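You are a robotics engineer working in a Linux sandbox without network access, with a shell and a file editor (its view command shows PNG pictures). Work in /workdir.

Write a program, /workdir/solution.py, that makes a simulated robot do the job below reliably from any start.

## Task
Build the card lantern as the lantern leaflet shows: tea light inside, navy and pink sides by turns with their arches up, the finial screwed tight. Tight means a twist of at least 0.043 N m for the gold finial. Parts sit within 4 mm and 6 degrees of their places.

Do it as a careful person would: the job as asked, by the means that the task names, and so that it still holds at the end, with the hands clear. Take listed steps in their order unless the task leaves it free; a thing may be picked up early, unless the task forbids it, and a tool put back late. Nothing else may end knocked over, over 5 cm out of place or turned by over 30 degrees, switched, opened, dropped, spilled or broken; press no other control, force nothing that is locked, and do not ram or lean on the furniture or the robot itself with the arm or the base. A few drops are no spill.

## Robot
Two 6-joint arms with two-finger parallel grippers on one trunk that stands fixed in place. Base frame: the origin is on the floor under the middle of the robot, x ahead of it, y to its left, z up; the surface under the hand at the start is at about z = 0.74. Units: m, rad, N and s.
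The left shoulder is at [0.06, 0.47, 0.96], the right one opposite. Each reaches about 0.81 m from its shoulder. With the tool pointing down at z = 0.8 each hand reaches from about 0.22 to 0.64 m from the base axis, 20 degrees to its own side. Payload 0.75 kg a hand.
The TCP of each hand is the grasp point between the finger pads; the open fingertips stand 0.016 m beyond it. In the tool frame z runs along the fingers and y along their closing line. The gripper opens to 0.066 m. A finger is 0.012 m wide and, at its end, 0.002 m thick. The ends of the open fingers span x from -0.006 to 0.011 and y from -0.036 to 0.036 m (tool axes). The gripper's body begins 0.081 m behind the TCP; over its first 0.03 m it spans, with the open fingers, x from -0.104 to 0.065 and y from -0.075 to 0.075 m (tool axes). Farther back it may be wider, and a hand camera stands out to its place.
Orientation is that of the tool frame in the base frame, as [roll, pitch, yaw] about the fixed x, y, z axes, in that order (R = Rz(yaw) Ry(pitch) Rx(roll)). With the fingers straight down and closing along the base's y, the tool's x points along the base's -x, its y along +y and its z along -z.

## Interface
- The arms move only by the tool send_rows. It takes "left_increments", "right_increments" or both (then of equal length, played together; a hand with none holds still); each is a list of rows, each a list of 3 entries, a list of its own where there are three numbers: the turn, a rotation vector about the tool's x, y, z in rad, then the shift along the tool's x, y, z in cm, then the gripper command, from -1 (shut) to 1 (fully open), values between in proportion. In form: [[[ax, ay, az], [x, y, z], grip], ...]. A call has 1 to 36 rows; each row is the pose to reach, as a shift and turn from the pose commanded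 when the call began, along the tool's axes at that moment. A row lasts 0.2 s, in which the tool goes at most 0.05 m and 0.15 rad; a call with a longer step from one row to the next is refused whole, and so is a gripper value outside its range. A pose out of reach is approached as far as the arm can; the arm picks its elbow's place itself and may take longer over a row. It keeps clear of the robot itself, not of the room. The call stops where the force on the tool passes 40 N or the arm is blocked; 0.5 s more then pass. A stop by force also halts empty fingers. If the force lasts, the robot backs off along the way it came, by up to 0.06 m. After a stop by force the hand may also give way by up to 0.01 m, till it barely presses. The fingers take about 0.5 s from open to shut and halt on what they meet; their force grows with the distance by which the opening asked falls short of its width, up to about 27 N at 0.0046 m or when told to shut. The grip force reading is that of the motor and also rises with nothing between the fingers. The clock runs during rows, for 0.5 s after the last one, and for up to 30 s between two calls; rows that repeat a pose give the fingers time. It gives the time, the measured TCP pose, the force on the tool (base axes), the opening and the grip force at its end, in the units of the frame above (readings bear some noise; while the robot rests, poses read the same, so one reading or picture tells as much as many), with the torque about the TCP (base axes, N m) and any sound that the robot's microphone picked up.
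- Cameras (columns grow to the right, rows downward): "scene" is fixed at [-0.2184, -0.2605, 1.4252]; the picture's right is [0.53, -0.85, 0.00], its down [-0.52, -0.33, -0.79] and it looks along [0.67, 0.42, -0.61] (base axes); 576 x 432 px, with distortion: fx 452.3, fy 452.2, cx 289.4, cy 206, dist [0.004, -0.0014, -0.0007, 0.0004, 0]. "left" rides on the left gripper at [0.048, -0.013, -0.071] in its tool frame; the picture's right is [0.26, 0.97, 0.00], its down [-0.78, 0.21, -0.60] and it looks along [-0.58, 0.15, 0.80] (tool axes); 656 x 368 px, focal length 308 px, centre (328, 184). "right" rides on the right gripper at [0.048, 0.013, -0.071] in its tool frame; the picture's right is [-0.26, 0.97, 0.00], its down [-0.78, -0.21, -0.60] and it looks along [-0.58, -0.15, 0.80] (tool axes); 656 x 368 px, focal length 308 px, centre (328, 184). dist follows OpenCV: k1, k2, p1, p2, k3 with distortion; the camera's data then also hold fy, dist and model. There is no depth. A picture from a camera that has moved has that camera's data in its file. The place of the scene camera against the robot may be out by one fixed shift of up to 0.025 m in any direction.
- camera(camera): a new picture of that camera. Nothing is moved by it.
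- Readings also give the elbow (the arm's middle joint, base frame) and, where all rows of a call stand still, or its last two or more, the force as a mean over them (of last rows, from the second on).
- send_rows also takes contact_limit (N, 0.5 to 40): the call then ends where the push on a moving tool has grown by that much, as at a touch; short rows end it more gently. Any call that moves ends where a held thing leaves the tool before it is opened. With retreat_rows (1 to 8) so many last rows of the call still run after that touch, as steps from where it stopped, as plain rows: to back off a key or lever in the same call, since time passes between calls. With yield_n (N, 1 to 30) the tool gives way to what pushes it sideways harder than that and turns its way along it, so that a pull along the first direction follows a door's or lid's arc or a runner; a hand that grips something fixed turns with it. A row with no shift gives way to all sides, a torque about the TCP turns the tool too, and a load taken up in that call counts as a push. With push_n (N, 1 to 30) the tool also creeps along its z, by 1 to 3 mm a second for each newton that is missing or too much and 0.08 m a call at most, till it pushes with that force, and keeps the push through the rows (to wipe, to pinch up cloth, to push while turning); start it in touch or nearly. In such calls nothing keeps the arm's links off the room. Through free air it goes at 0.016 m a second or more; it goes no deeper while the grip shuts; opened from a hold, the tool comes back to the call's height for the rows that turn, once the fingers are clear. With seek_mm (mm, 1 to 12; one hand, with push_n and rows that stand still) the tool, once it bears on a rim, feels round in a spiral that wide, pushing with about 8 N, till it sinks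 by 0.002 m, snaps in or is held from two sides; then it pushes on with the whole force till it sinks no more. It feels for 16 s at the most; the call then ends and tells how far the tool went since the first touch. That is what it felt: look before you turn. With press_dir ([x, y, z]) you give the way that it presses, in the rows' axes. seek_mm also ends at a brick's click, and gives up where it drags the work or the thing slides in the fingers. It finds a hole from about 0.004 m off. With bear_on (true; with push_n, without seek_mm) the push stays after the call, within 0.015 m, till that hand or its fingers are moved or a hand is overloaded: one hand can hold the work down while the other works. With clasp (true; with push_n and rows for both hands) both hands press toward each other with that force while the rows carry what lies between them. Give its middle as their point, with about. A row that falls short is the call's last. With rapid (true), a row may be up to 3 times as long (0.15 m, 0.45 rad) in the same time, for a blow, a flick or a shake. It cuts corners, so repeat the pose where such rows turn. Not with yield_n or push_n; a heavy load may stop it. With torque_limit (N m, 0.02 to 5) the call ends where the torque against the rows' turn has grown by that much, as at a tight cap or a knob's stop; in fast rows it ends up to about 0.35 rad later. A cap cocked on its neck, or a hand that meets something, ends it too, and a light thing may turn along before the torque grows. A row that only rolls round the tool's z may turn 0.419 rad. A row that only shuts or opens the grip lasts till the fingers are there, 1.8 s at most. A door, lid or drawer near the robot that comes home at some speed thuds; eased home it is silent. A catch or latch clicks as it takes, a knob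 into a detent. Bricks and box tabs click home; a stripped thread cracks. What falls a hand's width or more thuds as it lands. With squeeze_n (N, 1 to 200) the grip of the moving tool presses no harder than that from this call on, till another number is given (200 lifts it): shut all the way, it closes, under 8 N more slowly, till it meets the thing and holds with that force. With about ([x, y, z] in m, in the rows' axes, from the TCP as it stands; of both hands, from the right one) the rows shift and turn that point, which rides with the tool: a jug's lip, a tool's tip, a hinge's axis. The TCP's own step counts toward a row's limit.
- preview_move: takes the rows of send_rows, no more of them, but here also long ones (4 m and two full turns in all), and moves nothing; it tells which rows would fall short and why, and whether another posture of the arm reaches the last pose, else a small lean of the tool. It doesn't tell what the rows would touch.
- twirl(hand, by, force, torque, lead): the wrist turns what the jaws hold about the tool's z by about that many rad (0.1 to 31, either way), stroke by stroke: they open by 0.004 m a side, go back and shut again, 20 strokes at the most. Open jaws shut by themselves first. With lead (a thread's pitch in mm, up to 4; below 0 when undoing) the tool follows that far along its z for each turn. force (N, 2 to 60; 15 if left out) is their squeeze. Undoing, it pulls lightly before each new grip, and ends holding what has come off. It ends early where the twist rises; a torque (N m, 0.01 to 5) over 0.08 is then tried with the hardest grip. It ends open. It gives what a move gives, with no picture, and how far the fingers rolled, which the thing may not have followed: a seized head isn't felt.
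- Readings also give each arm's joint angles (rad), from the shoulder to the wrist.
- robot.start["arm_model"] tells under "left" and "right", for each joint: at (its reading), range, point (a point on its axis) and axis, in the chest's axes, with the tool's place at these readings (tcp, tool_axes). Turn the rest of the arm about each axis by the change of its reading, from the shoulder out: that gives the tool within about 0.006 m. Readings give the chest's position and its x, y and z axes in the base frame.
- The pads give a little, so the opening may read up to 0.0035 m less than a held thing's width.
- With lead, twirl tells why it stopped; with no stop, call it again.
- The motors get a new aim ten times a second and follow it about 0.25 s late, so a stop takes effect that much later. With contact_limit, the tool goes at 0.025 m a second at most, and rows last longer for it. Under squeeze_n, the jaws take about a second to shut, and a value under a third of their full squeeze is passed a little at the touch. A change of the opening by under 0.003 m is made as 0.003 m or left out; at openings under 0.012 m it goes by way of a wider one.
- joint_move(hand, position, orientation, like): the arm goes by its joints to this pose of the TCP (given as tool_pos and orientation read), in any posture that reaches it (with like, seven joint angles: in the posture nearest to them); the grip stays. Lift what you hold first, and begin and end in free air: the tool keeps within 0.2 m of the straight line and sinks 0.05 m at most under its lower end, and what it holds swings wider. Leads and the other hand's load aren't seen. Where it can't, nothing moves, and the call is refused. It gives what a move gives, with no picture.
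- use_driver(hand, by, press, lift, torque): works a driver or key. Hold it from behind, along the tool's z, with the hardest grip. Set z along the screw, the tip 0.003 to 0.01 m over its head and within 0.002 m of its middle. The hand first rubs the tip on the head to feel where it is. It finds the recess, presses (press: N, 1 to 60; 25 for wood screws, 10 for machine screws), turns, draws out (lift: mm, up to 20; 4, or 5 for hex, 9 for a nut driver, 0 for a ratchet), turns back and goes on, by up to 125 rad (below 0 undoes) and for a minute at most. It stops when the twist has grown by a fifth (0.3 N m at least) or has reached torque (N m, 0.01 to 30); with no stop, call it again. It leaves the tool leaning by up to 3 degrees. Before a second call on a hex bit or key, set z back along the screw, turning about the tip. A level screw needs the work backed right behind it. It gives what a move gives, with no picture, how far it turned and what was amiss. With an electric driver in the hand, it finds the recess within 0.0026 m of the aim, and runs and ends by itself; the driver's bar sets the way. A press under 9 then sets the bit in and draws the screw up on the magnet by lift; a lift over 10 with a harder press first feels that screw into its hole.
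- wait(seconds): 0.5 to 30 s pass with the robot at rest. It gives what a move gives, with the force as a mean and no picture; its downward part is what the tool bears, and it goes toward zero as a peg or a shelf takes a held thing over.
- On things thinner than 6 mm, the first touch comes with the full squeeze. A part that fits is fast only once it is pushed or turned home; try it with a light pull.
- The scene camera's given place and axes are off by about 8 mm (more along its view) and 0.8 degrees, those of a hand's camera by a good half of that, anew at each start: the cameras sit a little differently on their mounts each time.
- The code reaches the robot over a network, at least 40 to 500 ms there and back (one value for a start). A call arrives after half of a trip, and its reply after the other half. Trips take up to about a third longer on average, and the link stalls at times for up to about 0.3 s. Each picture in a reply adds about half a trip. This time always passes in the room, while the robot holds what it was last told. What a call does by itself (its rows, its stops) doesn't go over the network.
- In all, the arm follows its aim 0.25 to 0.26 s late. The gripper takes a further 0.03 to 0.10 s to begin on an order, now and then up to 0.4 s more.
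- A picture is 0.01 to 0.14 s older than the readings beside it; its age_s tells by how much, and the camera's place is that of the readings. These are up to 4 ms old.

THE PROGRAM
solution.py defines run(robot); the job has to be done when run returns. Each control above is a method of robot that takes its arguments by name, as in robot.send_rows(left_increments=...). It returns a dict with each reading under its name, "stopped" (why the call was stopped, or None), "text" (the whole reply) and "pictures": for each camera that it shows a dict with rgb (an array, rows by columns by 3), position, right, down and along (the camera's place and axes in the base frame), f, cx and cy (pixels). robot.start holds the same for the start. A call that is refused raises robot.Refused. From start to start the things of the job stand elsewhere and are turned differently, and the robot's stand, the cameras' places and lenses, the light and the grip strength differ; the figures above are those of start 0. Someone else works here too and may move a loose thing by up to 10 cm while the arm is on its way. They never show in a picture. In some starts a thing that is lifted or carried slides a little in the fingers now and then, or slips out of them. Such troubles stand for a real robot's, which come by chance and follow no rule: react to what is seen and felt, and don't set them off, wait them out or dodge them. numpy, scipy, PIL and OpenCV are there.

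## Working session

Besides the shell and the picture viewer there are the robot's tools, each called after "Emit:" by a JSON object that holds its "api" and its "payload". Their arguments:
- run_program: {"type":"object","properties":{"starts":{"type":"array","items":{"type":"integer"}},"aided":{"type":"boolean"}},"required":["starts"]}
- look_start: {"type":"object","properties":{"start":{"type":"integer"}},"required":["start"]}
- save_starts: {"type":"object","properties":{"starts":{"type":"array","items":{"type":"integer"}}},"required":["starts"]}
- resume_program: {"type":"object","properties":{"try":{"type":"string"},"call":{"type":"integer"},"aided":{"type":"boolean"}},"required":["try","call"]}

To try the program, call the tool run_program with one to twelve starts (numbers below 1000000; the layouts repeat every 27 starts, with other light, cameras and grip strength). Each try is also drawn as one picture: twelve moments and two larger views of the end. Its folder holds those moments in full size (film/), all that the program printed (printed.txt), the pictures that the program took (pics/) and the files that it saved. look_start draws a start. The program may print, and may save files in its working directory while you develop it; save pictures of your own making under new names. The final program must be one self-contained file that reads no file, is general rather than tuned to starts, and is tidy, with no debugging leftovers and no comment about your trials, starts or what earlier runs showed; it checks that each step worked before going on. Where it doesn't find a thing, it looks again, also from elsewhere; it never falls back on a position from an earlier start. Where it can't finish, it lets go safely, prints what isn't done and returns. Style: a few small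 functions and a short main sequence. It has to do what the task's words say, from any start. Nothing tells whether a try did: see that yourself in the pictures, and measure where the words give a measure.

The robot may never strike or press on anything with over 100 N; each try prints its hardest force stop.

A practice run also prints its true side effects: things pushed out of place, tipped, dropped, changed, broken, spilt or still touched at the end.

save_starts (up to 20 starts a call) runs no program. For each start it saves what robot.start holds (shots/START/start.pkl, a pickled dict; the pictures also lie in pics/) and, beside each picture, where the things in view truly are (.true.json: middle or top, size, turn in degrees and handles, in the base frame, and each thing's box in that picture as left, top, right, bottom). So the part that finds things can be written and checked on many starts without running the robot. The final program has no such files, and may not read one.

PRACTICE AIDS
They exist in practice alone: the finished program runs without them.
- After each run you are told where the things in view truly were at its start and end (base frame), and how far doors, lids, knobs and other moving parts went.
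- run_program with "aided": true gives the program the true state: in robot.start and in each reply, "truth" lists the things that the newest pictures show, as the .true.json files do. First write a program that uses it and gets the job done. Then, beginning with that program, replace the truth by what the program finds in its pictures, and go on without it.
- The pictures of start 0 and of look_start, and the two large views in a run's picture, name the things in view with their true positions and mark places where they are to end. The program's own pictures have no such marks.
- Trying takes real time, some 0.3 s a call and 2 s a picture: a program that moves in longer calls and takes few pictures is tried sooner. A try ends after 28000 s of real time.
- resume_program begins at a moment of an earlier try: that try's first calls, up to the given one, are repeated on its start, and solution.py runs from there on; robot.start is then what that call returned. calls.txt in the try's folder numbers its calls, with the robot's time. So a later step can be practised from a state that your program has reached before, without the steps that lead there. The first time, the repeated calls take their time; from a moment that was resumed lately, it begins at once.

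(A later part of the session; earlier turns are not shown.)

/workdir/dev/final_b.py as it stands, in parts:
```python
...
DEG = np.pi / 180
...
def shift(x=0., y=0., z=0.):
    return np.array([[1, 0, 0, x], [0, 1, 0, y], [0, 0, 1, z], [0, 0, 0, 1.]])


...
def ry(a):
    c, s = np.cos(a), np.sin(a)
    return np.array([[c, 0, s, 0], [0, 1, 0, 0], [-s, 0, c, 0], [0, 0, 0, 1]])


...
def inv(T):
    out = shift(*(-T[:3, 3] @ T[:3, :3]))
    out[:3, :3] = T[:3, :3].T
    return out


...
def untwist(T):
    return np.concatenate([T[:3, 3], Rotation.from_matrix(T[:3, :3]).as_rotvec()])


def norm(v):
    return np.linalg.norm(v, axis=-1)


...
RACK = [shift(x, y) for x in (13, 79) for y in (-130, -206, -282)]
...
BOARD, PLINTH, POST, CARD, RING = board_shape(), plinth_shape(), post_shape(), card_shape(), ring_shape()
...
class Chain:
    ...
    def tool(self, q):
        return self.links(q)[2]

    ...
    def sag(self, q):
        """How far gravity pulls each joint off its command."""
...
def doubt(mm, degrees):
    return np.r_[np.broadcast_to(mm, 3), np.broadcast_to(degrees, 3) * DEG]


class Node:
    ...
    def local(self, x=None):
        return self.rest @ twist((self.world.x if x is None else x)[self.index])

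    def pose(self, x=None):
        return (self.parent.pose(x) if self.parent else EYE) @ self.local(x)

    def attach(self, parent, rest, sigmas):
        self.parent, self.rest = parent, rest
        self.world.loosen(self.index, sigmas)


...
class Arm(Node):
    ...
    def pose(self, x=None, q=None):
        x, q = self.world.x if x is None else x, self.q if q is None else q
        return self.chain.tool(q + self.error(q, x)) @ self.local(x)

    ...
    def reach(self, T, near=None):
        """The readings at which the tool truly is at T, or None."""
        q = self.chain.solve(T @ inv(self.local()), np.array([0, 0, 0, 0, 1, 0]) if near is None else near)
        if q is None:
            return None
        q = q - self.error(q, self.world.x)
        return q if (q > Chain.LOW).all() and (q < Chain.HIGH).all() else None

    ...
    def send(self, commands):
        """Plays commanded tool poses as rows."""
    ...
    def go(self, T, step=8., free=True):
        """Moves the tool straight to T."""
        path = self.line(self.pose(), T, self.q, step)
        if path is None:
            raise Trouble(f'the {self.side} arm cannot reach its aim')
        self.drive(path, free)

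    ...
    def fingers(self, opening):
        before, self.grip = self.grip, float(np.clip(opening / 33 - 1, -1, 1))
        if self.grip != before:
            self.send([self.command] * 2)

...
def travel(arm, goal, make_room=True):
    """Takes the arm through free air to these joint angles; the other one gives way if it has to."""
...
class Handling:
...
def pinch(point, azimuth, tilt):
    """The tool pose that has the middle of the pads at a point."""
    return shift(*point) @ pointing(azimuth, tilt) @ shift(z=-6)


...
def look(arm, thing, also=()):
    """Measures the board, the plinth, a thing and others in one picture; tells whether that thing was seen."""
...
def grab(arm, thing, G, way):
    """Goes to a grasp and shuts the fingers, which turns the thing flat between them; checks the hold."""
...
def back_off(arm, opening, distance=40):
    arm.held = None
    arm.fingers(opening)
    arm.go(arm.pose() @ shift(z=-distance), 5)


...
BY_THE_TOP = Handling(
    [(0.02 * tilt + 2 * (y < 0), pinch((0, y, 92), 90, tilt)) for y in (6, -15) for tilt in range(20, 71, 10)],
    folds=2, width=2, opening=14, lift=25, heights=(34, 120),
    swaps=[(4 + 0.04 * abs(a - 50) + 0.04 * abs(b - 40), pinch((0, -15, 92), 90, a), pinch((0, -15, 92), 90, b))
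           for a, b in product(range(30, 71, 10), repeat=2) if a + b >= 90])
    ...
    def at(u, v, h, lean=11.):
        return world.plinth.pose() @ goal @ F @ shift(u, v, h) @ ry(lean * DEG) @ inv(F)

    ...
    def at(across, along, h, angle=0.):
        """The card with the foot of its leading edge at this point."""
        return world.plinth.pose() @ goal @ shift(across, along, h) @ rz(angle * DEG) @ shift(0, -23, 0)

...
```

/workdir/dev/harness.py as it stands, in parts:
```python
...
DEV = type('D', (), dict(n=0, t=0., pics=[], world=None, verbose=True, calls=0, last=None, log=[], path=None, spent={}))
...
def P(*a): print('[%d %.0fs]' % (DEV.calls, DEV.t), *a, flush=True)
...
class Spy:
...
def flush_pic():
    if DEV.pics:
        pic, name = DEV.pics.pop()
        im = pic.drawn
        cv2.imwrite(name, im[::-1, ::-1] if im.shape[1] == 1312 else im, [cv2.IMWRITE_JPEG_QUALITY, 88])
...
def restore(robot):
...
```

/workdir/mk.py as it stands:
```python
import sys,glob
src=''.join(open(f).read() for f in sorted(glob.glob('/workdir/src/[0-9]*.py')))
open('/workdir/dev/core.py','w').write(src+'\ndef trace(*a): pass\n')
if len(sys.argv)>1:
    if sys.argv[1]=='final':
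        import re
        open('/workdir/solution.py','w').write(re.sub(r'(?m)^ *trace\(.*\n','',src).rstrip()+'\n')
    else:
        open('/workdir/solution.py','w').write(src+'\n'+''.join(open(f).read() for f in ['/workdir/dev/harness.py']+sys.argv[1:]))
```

Emit:
{"api": "run_program", "payload": {"starts": [312,313,314,315,316,317,318,319,320,321,322,323]}}

```text
start 312: the program ran to its end; ended at 1498 s after 610 calls; force stops 0; side effects: none; picture: runs/054_start312/film.png
truly, at the start (base frame, m): grooved post middle [0.518, 0.172, 0.81], turned -60.0 degrees; grooved post middle [0.518, 0.224, 0.81], turned -60.0 degrees; grooved post middle [0.518, 0.276, 0.81], turned -60.0 degrees; grooved post middle [0.576, 0.172, 0.81], turned -60.0 degrees; grooved post middle [0.576, 0.224, 0.81], turned -60.0 degrees; grooved post middle [0.576, 0.276, 0.81], turned -60.0 degrees; navy star side middle [0.514, -0.12, 0.8], turned -90.0 degrees; pink flower side middle [0.514, -0.196, 0.8], turned -90.0 degrees; navy star side middle [0.514, -0.272, 0.8], turned -90.0 degrees; pink flower side middle [0.58, -0.12, 0.8], turned -90.0 degrees; navy star side middle [0.58, -0.196, 0.8], turned -90.0 degrees; pink flower side middle [0.58, -0.272, 0.8], turned -90.0 degrees; battery tea light middle [0.401, 0.045, 0.768], turned 79.0 degrees; crown ring middle [0.385, 0.215, 0.762], turned -90.0 degrees; lantern roof middle [0.322, -0.215, 0.78], turned -41.0 degrees; gold finial middle [0.405, -0.059, 0.761], turned -54.0 degrees
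truly, at the end (base frame, m): grooved post middle [0.554, 0.034, 0.814], turned -99.0 degrees; grooved post middle [0.498, -0.036, 0.815], turned -99.0 degrees; grooved post middle [0.515, 0.066, 0.814], turned -159.0 degrees; grooved post middle [0.465, 0.048, 0.814], turned -99.0 degrees; grooved post middle [0.456, -0.004, 0.814], turned -39.0 degrees; navy star side middle [0.462, 0.021, 0.818], turned -99.0 degrees; pink flower side middle [0.49, 0.056, 0.818], turned -159.0 degrees; navy star side middle [0.522, -0.028, 0.818], turned -159.0 degrees; pink flower side middle [0.477, -0.021, 0.818], turned -39.0 degrees; navy star side middle [0.534, 0.049, 0.818], turned -39.0 degrees; crown ring middle [0.506, 0.014, 0.871], turned 141.0 degrees; lantern roof middle [0.506, 0.014, 0.899], turned -101.0 degrees; gold finial middle [0.506, 0.014, 0.932], turned 35.0 degrees
The lantern is built.

start 313: the program ran to its end; ended at 1256 s after 612 calls; force stops 0; side effects: none; picture: runs/054_start313/film.png
truly, at the start (base frame, m): grooved post middle [0.518, 0.171, 0.81], turned -60.0 degrees; grooved post middle [0.518, 0.223, 0.81], turned -60.0 degrees; grooved post middle [0.518, 0.275, 0.81], turned -60.0 degrees; grooved post middle [0.576, 0.171, 0.81], turned -60.0 degrees; grooved post middle [0.576, 0.223, 0.81], turned -60.0 degrees; grooved post middle [0.576, 0.275, 0.81], turned -60.0 degrees; navy star side middle [0.514, -0.12, 0.8], turned -90.0 degrees; pink flower side middle [0.514, -0.196, 0.8], turned -90.0 degrees; navy star side middle [0.514, -0.272, 0.8], turned -90.0 degrees; pink flower side middle [0.58, -0.12, 0.8], turned -90.0 degrees; navy star side middle [0.58, -0.196, 0.8], turned -90.0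 degrees; pink flower side middle [0.58, -0.272, 0.8], turned -90.0 degrees; battery tea light middle [0.384, 0.039, 0.768], turned -73.0 degrees; crown ring middle [0.385, 0.215, 0.762], turned -90.0 degrees; lantern roof middle [0.368, -0.222, 0.78], turned -128.0 degrees; gold finial middle [0.411, -0.084, 0.761], turned 106.0 degrees
truly, at the end (base frame, m): grooved post middle [0.548, 0.041, 0.814], turned -95.0 degrees; grooved post middle [0.497, -0.034, 0.814], turned -95.0 degrees; grooved post middle [0.456, -0.005, 0.814], turned -155.0 degrees; grooved post middle [0.507, 0.069, 0.814], turned -155.0 degrees; grooved post middle [0.458, 0.047, 0.814], turned -95.0 degrees; navy star side middle [0.456, 0.02, 0.818], turned -95.0 degrees; pink flower side middle [0.482, 0.057, 0.818], turned -155.0 degrees; navy star side middle [0.52, -0.024, 0.818], turned -155.0 degrees; pink flower side middle [0.475, -0.02, 0.818], turned -35.0 degrees; navy star side middle [0.527, 0.054, 0.818], turned -35.0 degrees; crown ring middle [0.501, 0.017, 0.871], turned 145.0 degrees; lantern roof middle [0.501, 0.017, 0.899], turned -98.0 degrees; gold finial middle [0.501, 0.017, 0.932], turned -170.0 degrees
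Once more, since the crown ring does not go home.
Once more, since the crown ring does not go home.
The lantern is built.

start 314: the program ran to its end; ended at 1551 s after 608 calls; force stops 0; side effects: none; picture: runs/054_start314/film.png
truly, at the start (base frame, m): grooved post middle [0.518, 0.271, 0.81], turned -60.0 degrees; grooved post middle [0.518, 0.323, 0.81], turned -60.0 degrees; grooved post middle [0.518, 0.375, 0.81], turned -60.0 degrees; grooved post middle [0.576, 0.271, 0.81], turned -60.0 degrees; grooved post middle [0.576, 0.323, 0.81], turned -60.0 degrees; grooved post middle [0.576, 0.375, 0.81], turned -60.0 degrees; navy star side middle [0.514, -0.02, 0.8], turned -90.0 degrees; pink flower side middle [0.514, -0.096, 0.8], turned -90.0 degrees; navy star side middle [0.514, -0.172, 0.8], turned -90.0 degrees; pink flower side middle [0.58, -0.02, 0.8], turned -90.0 degrees; navy star side middle [0.58, -0.096, 0.8], turned -90.0 degrees; pink flower side middle [0.58, -0.172, 0.8], turned -90.0 degrees; battery tea light middle [0.365, 0.152, 0.768], turned -90.0 degrees; crown ring middle [0.385, 0.315, 0.762], turned -90.0 degrees; lantern roof middle [0.35, -0.138, 0.78], turned -163.0 degrees; gold finial middle [0.398, 0.057, 0.761], turned 20.0 degrees
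truly, at the end (base frame, m): grooved post middle [0.55, 0.084, 0.814], turned -156.0 degrees; grooved post middle [0.502, 0.063, 0.814], turned -96.0 degrees; grooved post middle [0.46, 0.092, 0.814], turned -156.0 degrees; grooved post middle [0.463, 0.145, 0.814], turned -96.0 degrees; navy star side middle [0.461, 0.118, 0.818], turned -95.0 degrees; navy star side middle [0.525, 0.072, 0.818], turned -155.0 degrees; pink flower side middle [0.48, 0.077, 0.818], turned -35.0 degrees; crown ring middle [0.506, 0.113, 0.871], turned -95.0 degrees; lantern roof middle [0.506, 0.113, 0.899], turned 142.0 degrees; gold finial middle [0.506, 0.113, 0.932], turned 47.0 degrees; lantern project board middle [0.456, 0.11, 0.754], turned -90.0 degrees; lantern plinth middle [0.506, 0.113, 0.759], turned -95.0 degrees
Once more, since the roof does not go home.
The lantern is built.

start 315: the program ran to its end; ended at 1114 s after 530 calls; force stops 0; side effects: none; picture: runs/054_start315/film.png
truly, at the start (base frame, m): grooved post middle [0.518, 0.172, 0.81], turned -60.0 degrees; grooved post middle [0.518, 0.224, 0.81], turned -60.0 degrees; grooved post middle [0.518, 0.276, 0.81], turned -60.0 degrees; grooved post middle [0.576, 0.172, 0.81], turned -60.0 degrees; grooved post middle [0.576, 0.224, 0.81], turned -60.0 degrees; grooved post middle [0.576, 0.276, 0.81], turned -60.0 degrees; navy star side middle [0.514, -0.12, 0.8], turned -90.0 degrees; pink flower side middle [0.514, -0.196, 0.8], turned -90.0 degrees; navy star side middle [0.514, -0.272, 0.8], turned -90.0 degrees; pink flower side middle [0.58, -0.12, 0.8], turned -90.0 degrees; navy star side middle [0.58, -0.196, 0.8], turned -90.0 degrees; pink flower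 side middle [0.58, -0.272, 0.8], turned -90.0 degrees; battery tea light middle [0.375, 0.03, 0.768], turned 154.0 degrees; crown ring middle [0.385, 0.215, 0.762], turned -90.0 degrees; lantern roof middle [0.319, -0.223, 0.78], turned 113.0 degrees; gold finial middle [0.391, -0.067, 0.761], turned -72.0 degrees
truly, at the end (base frame, m): grooved post middle [0.513, 0.064, 0.814], turned -156.0 degrees; grooved post middle [0.464, 0.043, 0.814], turned -96.0 degrees; grooved post middle [0.458, -0.009, 0.814], turned -36.0 degrees; navy star side middle [0.462, 0.016, 0.818], turned -96.0 degrees; pink flower side middle [0.488, 0.053, 0.818], turned -156.0 degrees; pink flower side middle [0.48, -0.025, 0.818], turned -36.0 degrees; crown ring middle [0.507, 0.012, 0.871], turned -36.0 degrees; lantern roof middle [0.507, 0.012, 0.899], turned 142.0 degrees; gold finial middle [0.507, 0.012, 0.932], turned -56.0 degrees
The lantern is built.

start 316: the program ran to its end; ended at 1281 s after 554 calls; force stops 0; side effects: none; picture: runs/054_start316/film.png
truly, at the start (base frame, m): grooved post middle [0.518, 0.271, 0.81], turned -60.0 degrees; grooved post middle [0.518, 0.323, 0.81], turned -60.0 degrees; grooved post middle [0.518, 0.375, 0.81], turned -60.0 degrees; grooved post middle [0.576, 0.271, 0.81], turned -60.0 degrees; grooved post middle [0.576, 0.323, 0.81], turned -60.0 degrees; grooved post middle [0.576, 0.375, 0.81], turned -60.0 degrees; navy star side middle [0.514, -0.02, 0.8], turned -90.0 degrees; pink flower side middle [0.514, -0.096, 0.8], turned -90.0 degrees; navy star side middle [0.514, -0.172, 0.8], turned -90.0 degrees; pink flower side middle [0.58, -0.02, 0.8], turned -90.0 degrees; navy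 star side middle [0.58, -0.096, 0.8], turned -90.0 degrees; pink flower side middle [0.58, -0.172, 0.8], turned -90.0 degrees; battery tea light middle [0.382, 0.145, 0.768], turned -69.0 degrees; crown ring middle [0.385, 0.315, 0.762], turned -90.0 degrees; lantern roof middle [0.35, -0.1, 0.78], turned 57.0 degrees; gold finial middle [0.377, 0.081, 0.761], turned -99.0 degrees
truly, at the end (base frame, m): grooved post middle [0.549, 0.137, 0.814], turned -100.0 degrees; grooved post middle [0.453, 0.1, 0.814], turned -160.0 degrees; grooved post middle [0.51, 0.169, 0.814], turned -160.0 degrees; grooved post middle [0.46, 0.152, 0.814], turned -100.0 degrees; navy star side middle [0.456, 0.125, 0.818], turned -100.0 degrees; pink flower side middle [0.471, 0.083, 0.818], turned -40.0 degrees; navy star side middle [0.529, 0.152, 0.818], turned -40.0 degrees; pink flower side middle [0.485, 0.16, 0.818], turned -160.0 degrees; crown ring middle [0.5, 0.117, 0.871], turned -100.0 degrees; lantern roof middle [0.5, 0.117, 0.899], turned 77.0 degrees; gold finial middle [0.5, 0.117, 0.932], turned -84.0 degrees; lantern project board middle [0.457, 0.11, 0.754], turned -90.0 degrees; lantern plinth middle [0.5, 0.117, 0.759], turned -99.0 degrees
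Once more, since the pink side sticks.
The lantern is built.

start 317: the program ran to its end; ended at 1328 s after 644 calls; force stops 0; side effects: none; picture: runs/054_start317/film.png
truly, at the start (base frame, m): grooved post middle [0.518, 0.171, 0.81], turned -60.0 degrees; grooved post middle [0.518, 0.223, 0.81], turned -60.0 degrees; grooved post middle [0.518, 0.275, 0.81], turned -60.0 degrees; grooved post middle [0.576, 0.171, 0.81], turned -60.0 degrees; grooved post middle [0.576, 0.223, 0.81], turned -60.0 degrees; grooved post middle [0.576, 0.275, 0.81], turned -60.0 degrees; navy star side middle [0.514, -0.12, 0.8], turned -90.0 degrees; pink flower side middle [0.516, -0.196, 0.8], turned -90.0 degrees; navy star side middle [0.516, -0.272, 0.8], turned -90.0 degrees; pink flower side middle [0.58, -0.12, 0.8], turned -90.0 degrees; navy star side middle [0.58, -0.196, 0.8], turned -90.0 degrees; pink flower side middle [0.58, -0.272, 0.8], turned -90.0 degrees; battery tea light middle [0.401, 0.029, 0.768], turned 79.0 degrees; crown ring middle [0.385, 0.215, 0.762], turned -90.0 degrees; lantern roof middle [0.33, -0.237, 0.78], turned 144.0 degrees; gold finial middle [0.4, -0.084, 0.761], turned -20.0 degrees
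truly, at the end (base frame, m): grooved post middle [0.552, 0.042, 0.814], turned -98.0 degrees; grooved post middle [0.457, 0.0, 0.814], turned -158.0 degrees; grooved post middle [0.512, 0.072, 0.814], turned -158.0 degrees; grooved post middle [0.462, 0.053, 0.814], turned -97.0 degrees; navy star side middle [0.459, 0.026, 0.818], turned -98.0 degrees; pink flower side middle [0.487, 0.062, 0.818], turned -158.0 degrees; pink flower side middle [0.477, -0.016, 0.818], turned -37.0 degrees; navy star side middle [0.531, 0.056, 0.818], turned -37.0 degrees; crown ring middle [0.504, 0.02, 0.871], turned 142.0 degrees; lantern roof middle [0.504, 0.02, 0.899], turned 80.0 degrees; gold finial middle [0.504, 0.02, 0.932], turned 66.0 degrees
Once more, since the crown ring does not go home.
Once more, since the crown ring does not go home.
The lantern is built.

start 318: the program ran to its end; ended at 1135 s after 458 calls; force stops 0; side effects: none; picture: runs/054_start318/film.png
truly, at the start (base frame, m): grooved post middle [0.518, 0.272, 0.81], turned -60.0 degrees; grooved post middle [0.518, 0.324, 0.81], turned -60.0 degrees; grooved post middle [0.518, 0.376, 0.81], turned -60.0 degrees; grooved post middle [0.576, 0.272, 0.81], turned -60.0 degrees; grooved post middle [0.576, 0.324, 0.81], turned -60.0 degrees; grooved post middle [0.576, 0.376, 0.81], turned -60.0 degrees; navy star side middle [0.514, -0.02, 0.8], turned -90.0 degrees; pink flower side middle [0.514, -0.096, 0.8], turned -90.0 degrees; navy star side middle [0.514, -0.172, 0.8], turned -90.0 degrees; pink flower side middle [0.58, -0.02, 0.8], turned -90.0 degrees; navy star side middle [0.58, -0.096, 0.8], turned -90.0 degrees; pink flower side middle [0.58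, -0.172, 0.8], turned -90.0 degrees; battery tea light middle [0.399, 0.152, 0.768], turned -94.0 degrees; crown ring middle [0.385, 0.315, 0.762], turned -90.0 degrees; lantern roof middle [0.318, -0.136, 0.78], turned 104.0 degrees; gold finial middle [0.397, 0.056, 0.761], turned 157.0 degrees
truly, at the end (base frame, m): grooved post middle [0.544, 0.085, 0.814], turned -148.0 degrees; grooved post middle [0.499, 0.059, 0.814], turned -88.0 degrees; grooved post middle [0.541, 0.138, 0.814], turned -88.0 degrees; grooved post middle [0.496, 0.162, 0.814], turned -148.0 degrees; grooved post middle [0.451, 0.135, 0.814], turned -90.0 degrees; grooved post middle [0.451, 0.082, 0.814], turned -28.0 degrees; navy star side middle [0.452, 0.107, 0.818], turned -88.0 degrees; pink flower side middle [0.542, 0.11, 0.818], turned -89.0 degrees; navy star side middle [0.521, 0.071, 0.818], turned -149.0 degrees; pink flower side middle [0.531, -0.016, 0.767], turned -90.0 degrees; navy star side middle [0.519, 0.149, 0.818], turned -28.0 degrees; pink flower side middle [0.473, 0.147, 0.818], turned -149.0 degrees; battery tea light middle [0.497, 0.109, 0.781], turned -133.0 degrees; crown ring middle [0.384, 0.315, 0.762], turned -90.0 degrees; lantern roof middle [0.316, -0.136, 0.78], turned 104.0 degrees; gold finial middle [0.396, 0.056, 0.761], turned 157.0 degrees
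Once more, since the post does not go into its socket.
Once more, since the post does not go into its socket.
Once more, since the pink side sticks.
Once more, since the pink side is not between the fingers.
Once more, since the pink side is nowhere to be seen.
Once more, since the pink side is nowhere to be seen.
Once more, since the pink side is nowhere to be seen.
Once more, since the pink side is nowhere to be seen.
Stopped, since the pink side could not be set. Not done: pink side, crown ring, roof, finial.

start 319: the program ran to its end; ended at 1328 s after 561 calls; force stops 0; side effects: none; picture: runs/054_start319/film.png
truly, at the start (base frame, m): grooved post middle [0.518, 0.071, 0.81], turned -60.0 degrees; grooved post middle [0.518, 0.123, 0.81], turned -60.0 degrees; grooved post middle [0.518, 0.175, 0.81], turned -60.0 degrees; grooved post middle [0.576, 0.071, 0.81], turned -60.0 degrees; grooved post middle [0.576, 0.123, 0.81], turned -60.0 degrees; grooved post middle [0.576, 0.175, 0.81], turned -60.0 degrees; navy star side middle [0.514, -0.22, 0.8], turned -90.0 degrees; pink flower side middle [0.514, -0.296, 0.8], turned -90.0 degrees; navy star side middle [0.514, -0.372, 0.8], turned -90.0 degrees; pink flower side middle [0.58, -0.22, 0.8], turned -90.0 degrees; navy star side middle [0.58, -0.296, 0.8], turned -90.0 degrees; pink flower side middle [0.58, -0.372, 0.8], turned -90.0 degrees; battery tea light middle [0.379, -0.043, 0.768], turned -78.0 degrees; crown ring middle [0.385, 0.115, 0.762], turned -90.0 degrees; lantern roof middle [0.339, -0.329, 0.78], turned -78.0 degrees; gold finial middle [0.376, -0.176, 0.761], turned 159.0 degrees
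truly, at the end (base frame, m): grooved post middle [0.503, -0.137, 0.814], turned -97.0 degrees; grooved post middle [0.557, -0.064, 0.814], turned -97.0 degrees; grooved post middle [0.467, -0.054, 0.815], turned -97.0 degrees; grooved post middle [0.514, -0.034, 0.815], turned -37.0 degrees; grooved post middle [0.46, -0.106, 0.815], turned -38.0 degrees; navy star side middle [0.464, -0.081, 0.818], turned -97.0 degrees; pink flower side middle [0.481, -0.122, 0.818], turned 143.0 degrees; navy star side middle [0.536, -0.05, 0.818], turned -37.0 degrees; pink flower side middle [0.491, -0.045, 0.818], turned -157.0 degrees; crown ring middle [0.509, -0.086, 0.871], turned -97.0 degrees; lantern roof middle [0.509, -0.086, 0.899], turned -160.0 degrees; gold finial middle [0.509, -0.086, 0.932], turned 176.0 degrees; lantern project board middle [0.457, -0.09, 0.754], turned -90.0 degrees; lantern plinth middle [0.508, -0.087, 0.759], turned -97.0 degrees
Once more, since the post does not go into its socket.
Once more, since the right arm stopped: stopped in row 7 (right hand): the held thing left the tool; the commanded pose is now the measured one.
The lantern is built.

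start 320: the program ran to its end; ended at 1092 s after 554 calls; force stops 0; side effects: none; picture: runs/054_start320/film.png
truly, at the start (base frame, m): grooved post middle [0.518, 0.172, 0.81], turned -60.0 degrees; grooved post middle [0.518, 0.224, 0.81], turned -60.0 degrees; grooved post middle [0.518, 0.276, 0.81], turned -60.0 degrees; grooved post middle [0.576, 0.172, 0.81], turned -60.0 degrees; grooved post middle [0.576, 0.224, 0.81], turned -60.0 degrees; grooved post middle [0.576, 0.276, 0.81], turned -60.0 degrees; navy star side middle [0.514, -0.12, 0.8], turned -90.0 degrees; pink flower side middle [0.514, -0.196, 0.8], turned -90.0 degrees; navy star side middle [0.514, -0.272, 0.8], turned -90.0 degrees; pink flower side middle [0.58, -0.12, 0.8], turned -90.0 degrees; navy star side middle [0.58, -0.196, 0.8], turned -90.0 degrees; pink flower side middle [0.58, -0.272, 0.8], turned -90.0 degrees; battery tea light middle [0.395, 0.06, 0.768], turned 124.0 degrees; crown ring middle [0.385, 0.215, 0.762], turned -90.0 degrees; lantern roof middle [0.348, -0.136, 0.78], turned 173.0 degrees; gold finial middle [0.413, -0.031, 0.761], turned 22.0 degrees
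truly, at the end (base frame, m): grooved post middle [0.549, 0.034, 0.814], turned -96.0 degrees; grooved post middle [0.508, 0.063, 0.814], turned -156.0 degrees; grooved post middle [0.459, 0.042, 0.814], turned -96.0 degrees; pink flower side middle [0.483, 0.052, 0.818], turned -156.0 degrees; navy star side middle [0.528, 0.047, 0.818], turned -36.0 degrees; crown ring middle [0.502, 0.011, 0.871], turned 144.0 degrees; lantern roof middle [0.502, 0.011, 0.899], turned -158.0 degrees; gold finial middle [0.502, 0.011, 0.932], turned 33.0 degrees; lantern project board middle [0.457, 0.01, 0.754], turned -90.0 degrees
The lantern is built.

start 321: the program ran to its end; ended at 1297 s after 543 calls; force stops 0; side effects: none; picture: runs/054_start321/film.png
truly, at the start (base frame, m): grooved post middle [0.518, 0.171, 0.81], turned -60.0 degrees; grooved post middle [0.518, 0.223, 0.81], turned -60.0 degrees; grooved post middle [0.518, 0.275, 0.81], turned -60.0 degrees; grooved post middle [0.576, 0.171, 0.81], turned -60.0 degrees; grooved post middle [0.576, 0.223, 0.81], turned -60.0 degrees; grooved post middle [0.576, 0.275, 0.81], turned -60.0 degrees; navy star side middle [0.514, -0.12, 0.8], turned -90.0 degrees; pink flower side middle [0.514, -0.196, 0.8], turned -90.0 degrees; navy star side middle [0.514, -0.272, 0.8], turned -90.0 degrees; pink flower side middle [0.58, -0.12, 0.8], turned -90.0 degrees; navy star side middle [0.58, -0.196, 0.8], turned -90.0 degrees; pink flower side middle [0.58, -0.272, 0.8], turned -90.0 degrees; battery tea light middle [0.39, 0.033, 0.768], turned 16.0 degrees; crown ring middle [0.385, 0.215, 0.762], turned -90.0 degrees; lantern roof middle [0.361, -0.207, 0.78], turned -57.0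 degrees; gold finial middle [0.365, -0.032, 0.761], turned -90.0 degrees
truly, at the end (base frame, m): grooved post middle [0.466, -0.013, 0.814], turned -155.0 degrees; grooved post middle [0.516, 0.062, 0.814], turned -155.0 degrees; grooved post middle [0.468, 0.04, 0.814], turned -95.0 degrees; navy star side middle [0.466, 0.013, 0.818], turned -94.0 degrees; pink flower side middle [0.491, 0.05, 0.818], turned -154.0 degrees; pink flower side middle [0.486, -0.027, 0.818], turned -34.0 degrees; crown ring middle [0.511, 0.01, 0.871], turned -34.0 degrees; lantern roof middle [0.511, 0.01, 0.899], turned -37.0 degrees; gold finial middle [0.511, 0.01, 0.932], turned -71.0 degrees
The lantern is built.

start 322: the program ran to its end; ended at 1275 s after 582 calls; force stops 0; side effects: none; picture: runs/054_start322/film.png
truly, at the start (base frame, m): grooved post middle [0.518, 0.271, 0.81], turned -60.0 degrees; grooved post middle [0.518, 0.323, 0.81], turned -60.0 degrees; grooved post middle [0.518, 0.375, 0.81], turned -60.0 degrees; grooved post middle [0.576, 0.271, 0.81], turned -60.0 degrees; grooved post middle [0.576, 0.323, 0.81], turned -60.0 degrees; grooved post middle [0.576, 0.375, 0.81], turned -60.0 degrees; navy star side middle [0.514, -0.02, 0.8], turned -90.0 degrees; pink flower side middle [0.514, -0.096, 0.8], turned -90.0 degrees; navy star side middle [0.514, -0.172, 0.8], turned -90.0 degrees; pink flower side middle [0.58, -0.02, 0.8], turned -90.0 degrees; navy star side middle [0.58, -0.096, 0.8], turned -90.0 degrees; pink flower side middle [0.58, -0.172, 0.8], turned -90.0 degrees; battery tea light middle [0.392, 0.168, 0.768], turned 34.0 degrees; crown ring middle [0.385, 0.315, 0.762], turned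 -90.0 degrees; lantern roof middle [0.386, -0.131, 0.78], turned 18.0 degrees; gold finial middle [0.409, 0.025, 0.761], turned 44.0 degrees
truly, at the end (base frame, m): grooved post middle [0.544, 0.084, 0.814], turned -159.0 degrees; grooved post middle [0.495, 0.066, 0.814], turned -99.0 degrees; grooved post middle [0.455, 0.097, 0.814], turned -159.0 degrees; grooved post middle [0.461, 0.15, 0.814], turned -99.0 degrees; navy star side middle [0.458, 0.123, 0.818], turned -99.0 degrees; navy star side middle [0.518, 0.074, 0.818], turned -159.0 degrees; pink flower side middle [0.474, 0.081, 0.818], turned -39.0 degrees; crown ring middle [0.502, 0.116, 0.871], turned 141.0 degrees; lantern roof middle [0.502, 0.116, 0.899], turned -41.0 degrees; gold finial middle [0.502, 0.116, 0.932], turned 63.0 degrees; lantern project board middle [0.457, 0.11, 0.754], turned -90.0 degrees; lantern plinth middle [0.502, 0.116, 0.759], turned -98.0 degrees
Once more, since the crown ring does not go home.
The lantern is built.

start 323: the program ran to its end; ended at 1389 s after 645 calls; force stops 0; side effects: none; picture: runs/054_start323/film.png
truly, at the start (base frame, m): grooved post middle [0.518, 0.171, 0.81], turned -60.0 degrees; grooved post middle [0.518, 0.223, 0.81], turned -60.0 degrees; grooved post middle [0.518, 0.275, 0.81], turned -60.0 degrees; grooved post middle [0.576, 0.172, 0.81], turned -60.0 degrees; grooved post middle [0.576, 0.224, 0.81], turned -60.0 degrees; grooved post middle [0.576, 0.276, 0.81], turned -60.0 degrees; navy star side middle [0.516, -0.12, 0.8], turned -90.0 degrees; pink flower side middle [0.516, -0.196, 0.8], turned -90.0 degrees; navy star side middle [0.516, -0.272, 0.8], turned -90.0 degrees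; pink flower side middle [0.582, -0.12, 0.8], turned -90.0 degrees; navy star side middle [0.582, -0.196, 0.8], turned -90.0 degrees; pink flower side middle [0.582, -0.272, 0.8], turned -90.0 degrees; battery tea light middle [0.365, 0.052, 0.768], turned -90.0 degrees; crown ring middle [0.385, 0.215, 0.762], turned -90.0 degrees; lantern roof middle [0.356, -0.236, 0.78], turned 153.0 degrees; gold finial middle [0.391, -0.02, 0.761], turned 154.0 degrees
truly, at the end (base frame, m): grooved post middle [0.557, 0.032, 0.814], turned -100.0 degrees; grooved post middle [0.5, -0.037, 0.814], turned -101.0 degrees; grooved post middle [0.519, 0.064, 0.814], turned -161.0 degrees; grooved post middle [0.469, 0.047, 0.814], turned -100.0 degrees; grooved post middle [0.458, -0.004, 0.814], turned -40.0 degrees; navy star side middle [0.464, 0.021, 0.818], turned -101.0 degrees; pink flower side middle [0.493, 0.055, 0.818], turned -161.0 degrees; navy star side middle [0.524, -0.03, 0.818], turned -161.0 degrees; pink flower side middle [0.479, -0.022, 0.818], turned -40.0 degrees; navy star side middle [0.537, 0.047, 0.818], turned -41.0 degrees; crown ring middle [0.508, 0.013, 0.871], turned -41.0 degrees; lantern roof middle [0.508, 0.013, 0.899], turned 137.0 degrees; gold finial middle [0.508, 0.013, 0.932], turned 129.0 degrees
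The lantern is built.
```

```bash
cd /workdir; cat dev/pp.py; grep -n camera runs/054_start318/calls.txt | awk -F: '{print $2}' | awk '$1>355 && $1<410' | tr '\n' ';'; ls runs/054_start318/pics | tail -75 | grep png | tr '\n' ' '
```

```text
import sys,cv2,glob,numpy as np
run=sorted(glob.glob('/workdir/runs/%s*'%sys.argv[1]))[0]; sc=float(sys.argv[2]); cols=int(sys.argv[3]); ims=[]
for a in sys.argv[4:]:
    v=[int(x) for x in a.split(',')]; im=cv2.imread(glob.glob(run+'/pics/%03d_*.png'%v[0])[0])[::-1,::-1]
    if len(v)>1: im=im[v[2]:v[2]+v[4],v[1]:v[1]+v[3]]
    im=cv2.resize(im,None,fx=sc,fy=sc,interpolation=cv2.INTER_AREA if sc<1 else cv2.INTER_CUBIC); cv2.putText(im,str(v[0]),(5,20),0,.6,(0,255,255),2); ims.append(im)
h,w=max(i.shape[0] for i in ims),max(i.shape[1] for i in ims)
ims=[np.pad(i,((0,h-i.shape[0]),(0,w-i.shape[1]),(0,0))) for i in ims]
while len(ims)%cols: ims.append(np.zeros_like(ims[0]))
cv2.imwrite('/workdir/dev/a.png',np.vstack([np.hstack(ims[i:i+cols]) for i in range(0,len(ims),cols)]))
357 881.9 s camera;360 893.2 s camera;366 903.6 s camera;367 904.2 s camera;370 908.1 s camera;373 916.6 s camera;375 922.7 s camera;377 926.0 s camera;379 930.8 s camera;381 934.1 s camera;383 941.0 s camera;385 948.8 s camera;387 954.5 s camera;390 965.5 s camera;391 966.2 s camera;394 970.1 s camera;396 974.3 s camera;398 980.4 s camera;400 983.8 s camera;402 988.3 s camera;404 991.7 s camera;406 998.5 s camera;408 1006.5 s camera;431_left.png 433_left.png 435_left.png 437_left.png 439_left.png 442_right.png 443_right.png 446_right.png 448_right.png 451_right.png 453_right.png 455_left.png 457_left.png 459_left.png 461_left.png 463_left.png 466_right.png 467_right.png 470_right.png 472_right.png 475_right.png 477_right.png 479_left.png 481_left.png 483_left.png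 485_left.png 487_left.png 490_right.png 491_right.png 494_right.png 496_right.png 499_right.png 501_right.png 503_left.png 505_left.png 507_left.png 509_left.png 511_left.png 
```

```bash
cd /workdir; sed -n 330,362p runs/054_start318/calls.txt | tr '\n' ';'; echo; ls runs/054_start318/pics | grep png | awk -F_ '$1>370 && $1<425' | tr '\n' ' '
```

```text
330 825.8 s camera;331 836.5 s send_rows;332 837.5 s send_rows;333 837.8 s camera;334 840.8 s send_rows;335 841.9 s send_rows;336 842.9 s send_rows;337 844.5 s send_rows;338 846.8 s send_rows;339 847.8 s send_rows;340 850.1 s send_rows;341 852.7 s send_rows;342 853.9 s send_rows;343 854.2 s camera;344 855.0 s camera;345 857.0 s send_rows;346 858.6 s send_rows;347 858.9 s camera;348 863.4 s send_rows;349 863.7 s camera;350 869.6 s send_rows;351 869.9 s camera;352 872.9 s send_rows;353 873.3 s camera;354 878.2 s send_rows;355 878.5 s camera;356 881.6 s send_rows;357 881.9 s camera;358 884.1 s send_rows;359 892.9 s send_rows;360 893.2 s camera;361 896.2 s send_rows;362 897.6 s send_rows;
371_left.png 373_left.png 375_left.png 379_left.png 383_right.png 393_right.png 394_right.png 397_right.png 399_right.png 401_right.png 403_right.png 405_left.png 408_left.png 411_right.png 417_right.png 418_right.png 421_right.png 424_right.png 
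```

```bash
cd /workdir; python dev/pp.py 054_start318 0.62 3 383 393 394 397 401 411; sed -n 360,368p runs/054_start318/calls.txt | tr '\n' ';'
```

```text
360 893.2 s camera;361 896.2 s send_rows;362 897.6 s send_rows;363 899.3 s send_rows;364 901.9 s send_rows;365 903.3 s send_rows;366 903.6 s camera;367 904.2 s camera;368 906.2 s send_rows;
```

View /workdir/dev/a.png

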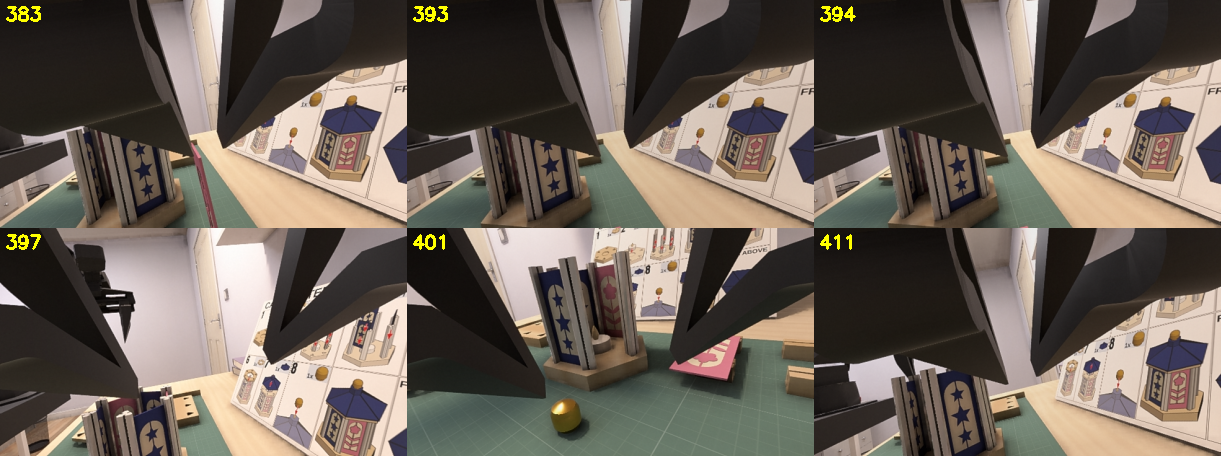

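```bash
cd /workdir; grep CHECKPOINT runs/045_start210/printed.txt | head -2 | cut -c1-60; cat > dev/lean.py <<'E'
def run(robot):
    robot = Spy(robot); w = restore(robot); way = BY_THE_TOP
    try:
        card = min((t for t in w.things if t.shape is CARD), key=lambda t: norm(t.local()[:2, 3] - [79, -130]))
        arm = w.arms[1]; G = pinch((0, -15, 92), 90, 50)
        for k, lean in enumerate([None, 0, -1, 1, -2, 2, None, 0, -1, 1, -2, 2, None, 0, -1.5, 1.5, -3, 3]):
            arm.fingers(14); travel(arm, arm.reach(card.pose() @ G @ shift(z=-40)))
            look(arm, card); seen = untwist(card.local()) / doubt(1, 1)
            if lean is not None:
                card.attach(w.board, shift(*card.local()[:3, 3]) @ ry(lean * DEG), doubt([0.5, 1, 0.1], [0.2, 1.5, 1]))
            grab(arm, card, G, way)
            start = arm.pose(); at = untwist(inv(w.board.pose()) @ card.pose()) / doubt(1, 1)
            arm.go(shift(z=10) @ start, 3, False)
            P('TEST aim', lean, 'seen', seen[[0, 4]], 'held', at[[0, 4]], 'rise', (arm.pose() - start)[:3, 3], DEV.last['right_contact_force'])
            arm.go(start, 3, False)
            arm.send([arm.chain.tool(arm.q - arm.chain.sag(arm.q))] * 2)
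            card.attach(w.board, RACK[3], doubt([0.5, 1, 0.1], [0.2, 1.5, 1]))
            back_off(arm, 14)
    finally: flush_pic(); pickle.dump(DEV.log, open('log.pkl', 'wb')); print(' ' * 2500); P('END')
E
python mk.py dev/lean.py
```

```text
[22 54s] CHECKPOINT survey wall 41 cpu 6 {'joint_move': 1, '
[29 68s] CHECKPOINT held wall 53 cpu 7 {'joint_move': 1, 'se
```

Emit:
{"api": "resume_program", "payload": {"try": "045_start210", "call": 22}}

```text
start 210: the program crashed; ended at 143 s after 63 calls; force stops 0; side effects: none; picture: runs/055_start210/film.png
truly, at the start (base frame, m): grooved post middle [0.518, 0.271, 0.81], turned -60.0 degrees; grooved post middle [0.518, 0.323, 0.81], turned -60.0 degrees; grooved post middle [0.518, 0.375, 0.81], turned -60.0 degrees; grooved post middle [0.576, 0.271, 0.81], turned -60.0 degrees; grooved post middle [0.576, 0.323, 0.81], turned -60.0 degrees; grooved post middle [0.576, 0.375, 0.81], turned -60.0 degrees; navy star side middle [0.514, -0.02, 0.8], turned -90.0 degrees; pink flower side middle [0.514, -0.096, 0.8], turned -90.0 degrees; navy star side middle [0.514, -0.172, 0.8], turned -90.0 degrees; pink flower side middle [0.58, -0.02, 0.8], turned -90.0 degrees; navy star side middle [0.58, -0.096, 0.8], turned -90.0 degrees; pink flower side middle [0.58, -0.172, 0.8], turned -90.0 degrees; battery tea light middle [0.399, 0.152, 0.768], turned -94.0 degrees; crown ring middle [0.385, 0.315, 0.762], turned -90.0 degrees; lantern roof middle [0.318, -0.136, 0.78], turned 104.0 degrees; gold finial middle [0.397, 0.056, 0.761], turned 157.0 degrees
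truly, at the end (base frame, m): grooved post middle [0.518, 0.271, 0.81], turned -60.0 degrees; grooved post middle [0.518, 0.323, 0.81], turned -60.0 degrees; grooved post middle [0.518, 0.375, 0.81], turned -60.0 degrees; grooved post middle [0.576, 0.271, 0.81], turned -60.0 degrees; grooved post middle [0.576, 0.323, 0.81], turned -60.0 degrees; grooved post middle [0.576, 0.375, 0.81], turned -60.0 degrees; navy star side middle [0.514, -0.02, 0.8], turned -90.0 degrees; pink flower side middle [0.514, -0.096, 0.8], turned -90.0 degrees; navy star side middle [0.514, -0.172, 0.8], turned -90.0 degrees; pink flower side middle [0.579, -0.014, 0.8], turned -90.0 degrees; navy star side middle [0.58, -0.096, 0.8], turned -90.0 degrees; pink flower side middle [0.58, -0.172, 0.8], turned -90.0 degrees; battery tea light middle [0.399, 0.152, 0.768], turned -94.0 degrees; crown ring middle [0.385, 0.315, 0.762], turned -90.0 degrees; lantern roof middle [0.318, -0.136, 0.78], turned 104.0 degrees; gold finial middle [0.397, 0.056, 0.761], turned 157.0 degrees
                                                                                                                                                                                                                                                                                                                                                                                                                                                                                                                                                                                                                                                                                                                                                                                                                                                                                                                                                                                                                                                                                                                                                                                                                                                                                                                                                                         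                                                                                                                                                                                                                                                                                                                                                                                                                                                                                                                                                                                                                                                                           
[85 143s] END
Traceback (most recent call last):
  File "solution.py", line 1875, in run
    grab(arm, card, G, way)
    ~~~~^^^^^^^^^^^^^^^^^^^
  File "solution.py", line 1113, in grab
    raise Trouble(f'the {thing.name} is not between the fingers')
lantern.Trouble: the pink side is not between the fingers
```

```bash
cd /workdir; grep -E "TEST|Error|reply" runs/055_*/printed.txt | cut -c1-170
```

```text
[28 68s] TEST aim None seen [78.95 -1.33] held [79.26 -1.45] rise [ 0.39  1.12 12.09] [4.7, 3.1, -7.3]
[39 82s] TEST aim 0 seen [79.  0.] held [77.67  0.25] rise [ 0.08  0.13 11.08] [8.5, 4.0, -6.1]
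[49 96s] TEST aim -1 seen [78.9   1.93] held [80.07 -1.25] rise [-1.14  0.2   8.11] [2.1, 2.4, -5.8]
[58 108s] TEST aim 1 seen [78.75 -2.56] held [77.83  1.06] rise [ 1.13  1.05 16.88] [22.0, 11.9, -4.9]
[71 125s] TEST aim -2 seen [79.1   1.76] held [78.49 -2.11] rise [ 0.57 -3.2   5.58] [7.2, 3.8, -6.9]
```

```bash
cd /workdir; cat > solution.py <<'E'
def show(tag, r):
    print(tag, r['time'], r['right_tool_pos'], r['right_orientation'], r['right_contact_force'], r['right_opening'], r['right_joint angles'], r.get('stopped'))
def run(robot):
    show('start', robot.start)
    for k in range(3):
        show('wait', robot.wait(seconds=0.5))
    robot.camera(camera='right'); robot.camera(camera='scene')
    print(' ' * 2500); print('END')
E
cat runs/054_start318/pics/383_right.json | tr -d ' \n' | cut -c1-400
```

```text
{"position":[0.5677,-0.1574,0.8839],"right":[-0.975,0.1555,0.1586],"down":[0.1633,0.0174,0.9865],"along":[0.1505,0.9877,-0.0424],"f":308.0,"cx":328.0,"cy":184.0,"age_s":0.035}
```

Emit:
{"api": "resume_program", "payload": {"try": "054_start318", "call": 338}}

```text
start 318: the program ran to its end; ended at 852 s after 5 calls; force stops 0; side effects: ln side3 is still touched; picture: runs/056_start318/film.png
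truly, at the start (base frame, m): grooved post middle [0.518, 0.272, 0.81], turned -60.0 degrees; grooved post middle [0.518, 0.324, 0.81], turned -60.0 degrees; grooved post middle [0.518, 0.376, 0.81], turned -60.0 degrees; grooved post middle [0.576, 0.272, 0.81], turned -60.0 degrees; grooved post middle [0.576, 0.324, 0.81], turned -60.0 degrees; grooved post middle [0.576, 0.376, 0.81], turned -60.0 degrees; navy star side middle [0.514, -0.02, 0.8], turned -90.0 degrees; pink flower side middle [0.514, -0.096, 0.8], turned -90.0 degrees; navy star side middle [0.514, -0.172, 0.8], turned -90.0 degrees; pink flower side middle [0.58, -0.02, 0.8], turned -90.0 degrees; navy star side middle [0.58, -0.096, 0.8], turned -90.0 degrees; pink flower side middle [0.58, -0.172, 0.8], turned -90.0 degrees; battery tea light middle [0.399, 0.152, 0.768], turned -94.0 degrees; crown ring middle [0.385, 0.315, 0.762], turned -90.0 degrees; lantern roof middle [0.318, -0.136, 0.78], turned 104.0 degrees; gold finial middle [0.397, 0.056, 0.761], turned 157.0 degrees
truly, at the end (base frame, m): grooved post middle [0.544, 0.085, 0.814], turned -148.0 degrees; grooved post middle [0.499, 0.059, 0.814], turned -88.0 degrees; grooved post middle [0.541, 0.138, 0.814], turned -88.0 degrees; grooved post middle [0.496, 0.162, 0.814], turned -148.0 degrees; grooved post middle [0.451, 0.135, 0.814], turned -90.0 degrees; grooved post middle [0.451, 0.082, 0.814], turned -28.0 degrees; navy star side middle [0.452, 0.107, 0.818], turned -88.0 degrees; pink flower side middle [0.542, 0.11, 0.818], turned -89.0 degrees; navy star side middle [0.521, 0.071, 0.818], turned -149.0 degrees; pink flower side middle [0.578, -0.019, 0.824], turned -90.0 degrees; navy star side middle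 [0.519, 0.149, 0.818], turned -28.0 degrees; pink flower side middle [0.473, 0.147, 0.818], turned -149.0 degrees; battery tea light middle [0.497, 0.109, 0.781], turned -133.0 degrees; crown ring middle [0.384, 0.315, 0.762], turned -90.0 degrees; lantern roof middle [0.316, -0.136, 0.78], turned 104.0 degrees; gold finial middle [0.396, 0.056, 0.761], turned 157.0 degrees
                                                                                                                                                                                                                                                                                                                                                                                                                                                                                                                                                                                                                                                                                                                                                                                                                                                                                                                                                                                                                                                                                                                                                                                                                                                                                                                                                                                                                                                                                                                                                                                                                                                                                                                                                                                                                                                                                                                                                                                                                                                                                                      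                                                                                                                                                                                                                                                                                                                                                                                                                                                                                         
END
```

```bash
cd /workdir; cp dev/final_b.py solution.py; head -5 runs/056_*/printed.txt | cut -c1-250; ls runs/056_*/pics | tail
```

```text
start 846.8 [0.575, -0.0439, 0.8508] [-3.035, 0.874, -1.478] [13.3, 8.1, -13.7] 0.0003 [0.492, 1.035, 0.0, 0.819, 0.922, 0.979, -1.539] None
wait 848.1 [0.5768, -0.0419, 0.8698] [-3.014, 0.889, -1.468] [3.3, 1.4, -5.8] 0.0003 [0.492, 1.007, 0.0, 0.817, 0.922, 0.984, -1.525] None
wait 849.4 [0.577, -0.042, 0.8704] [-3.012, 0.889, -1.466] [3.4, 2.3, -5.6] 0.0003 [0.492, 1.007, 0.0, 0.815, 0.922, 0.984, -1.525] None
wait 850.7 [0.577, -0.0418, 0.8713] [-3.01, 0.889, -1.464] [4.5, 2.6, -4.5] 0.0003 [0.492, 1.005, 0.0, 0.815, 0.922, 0.984, -1.525] None
                                                                                                                                                                                                                                                          
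393_right.json
393_right.png
394_scene.json
394_scene.png
```

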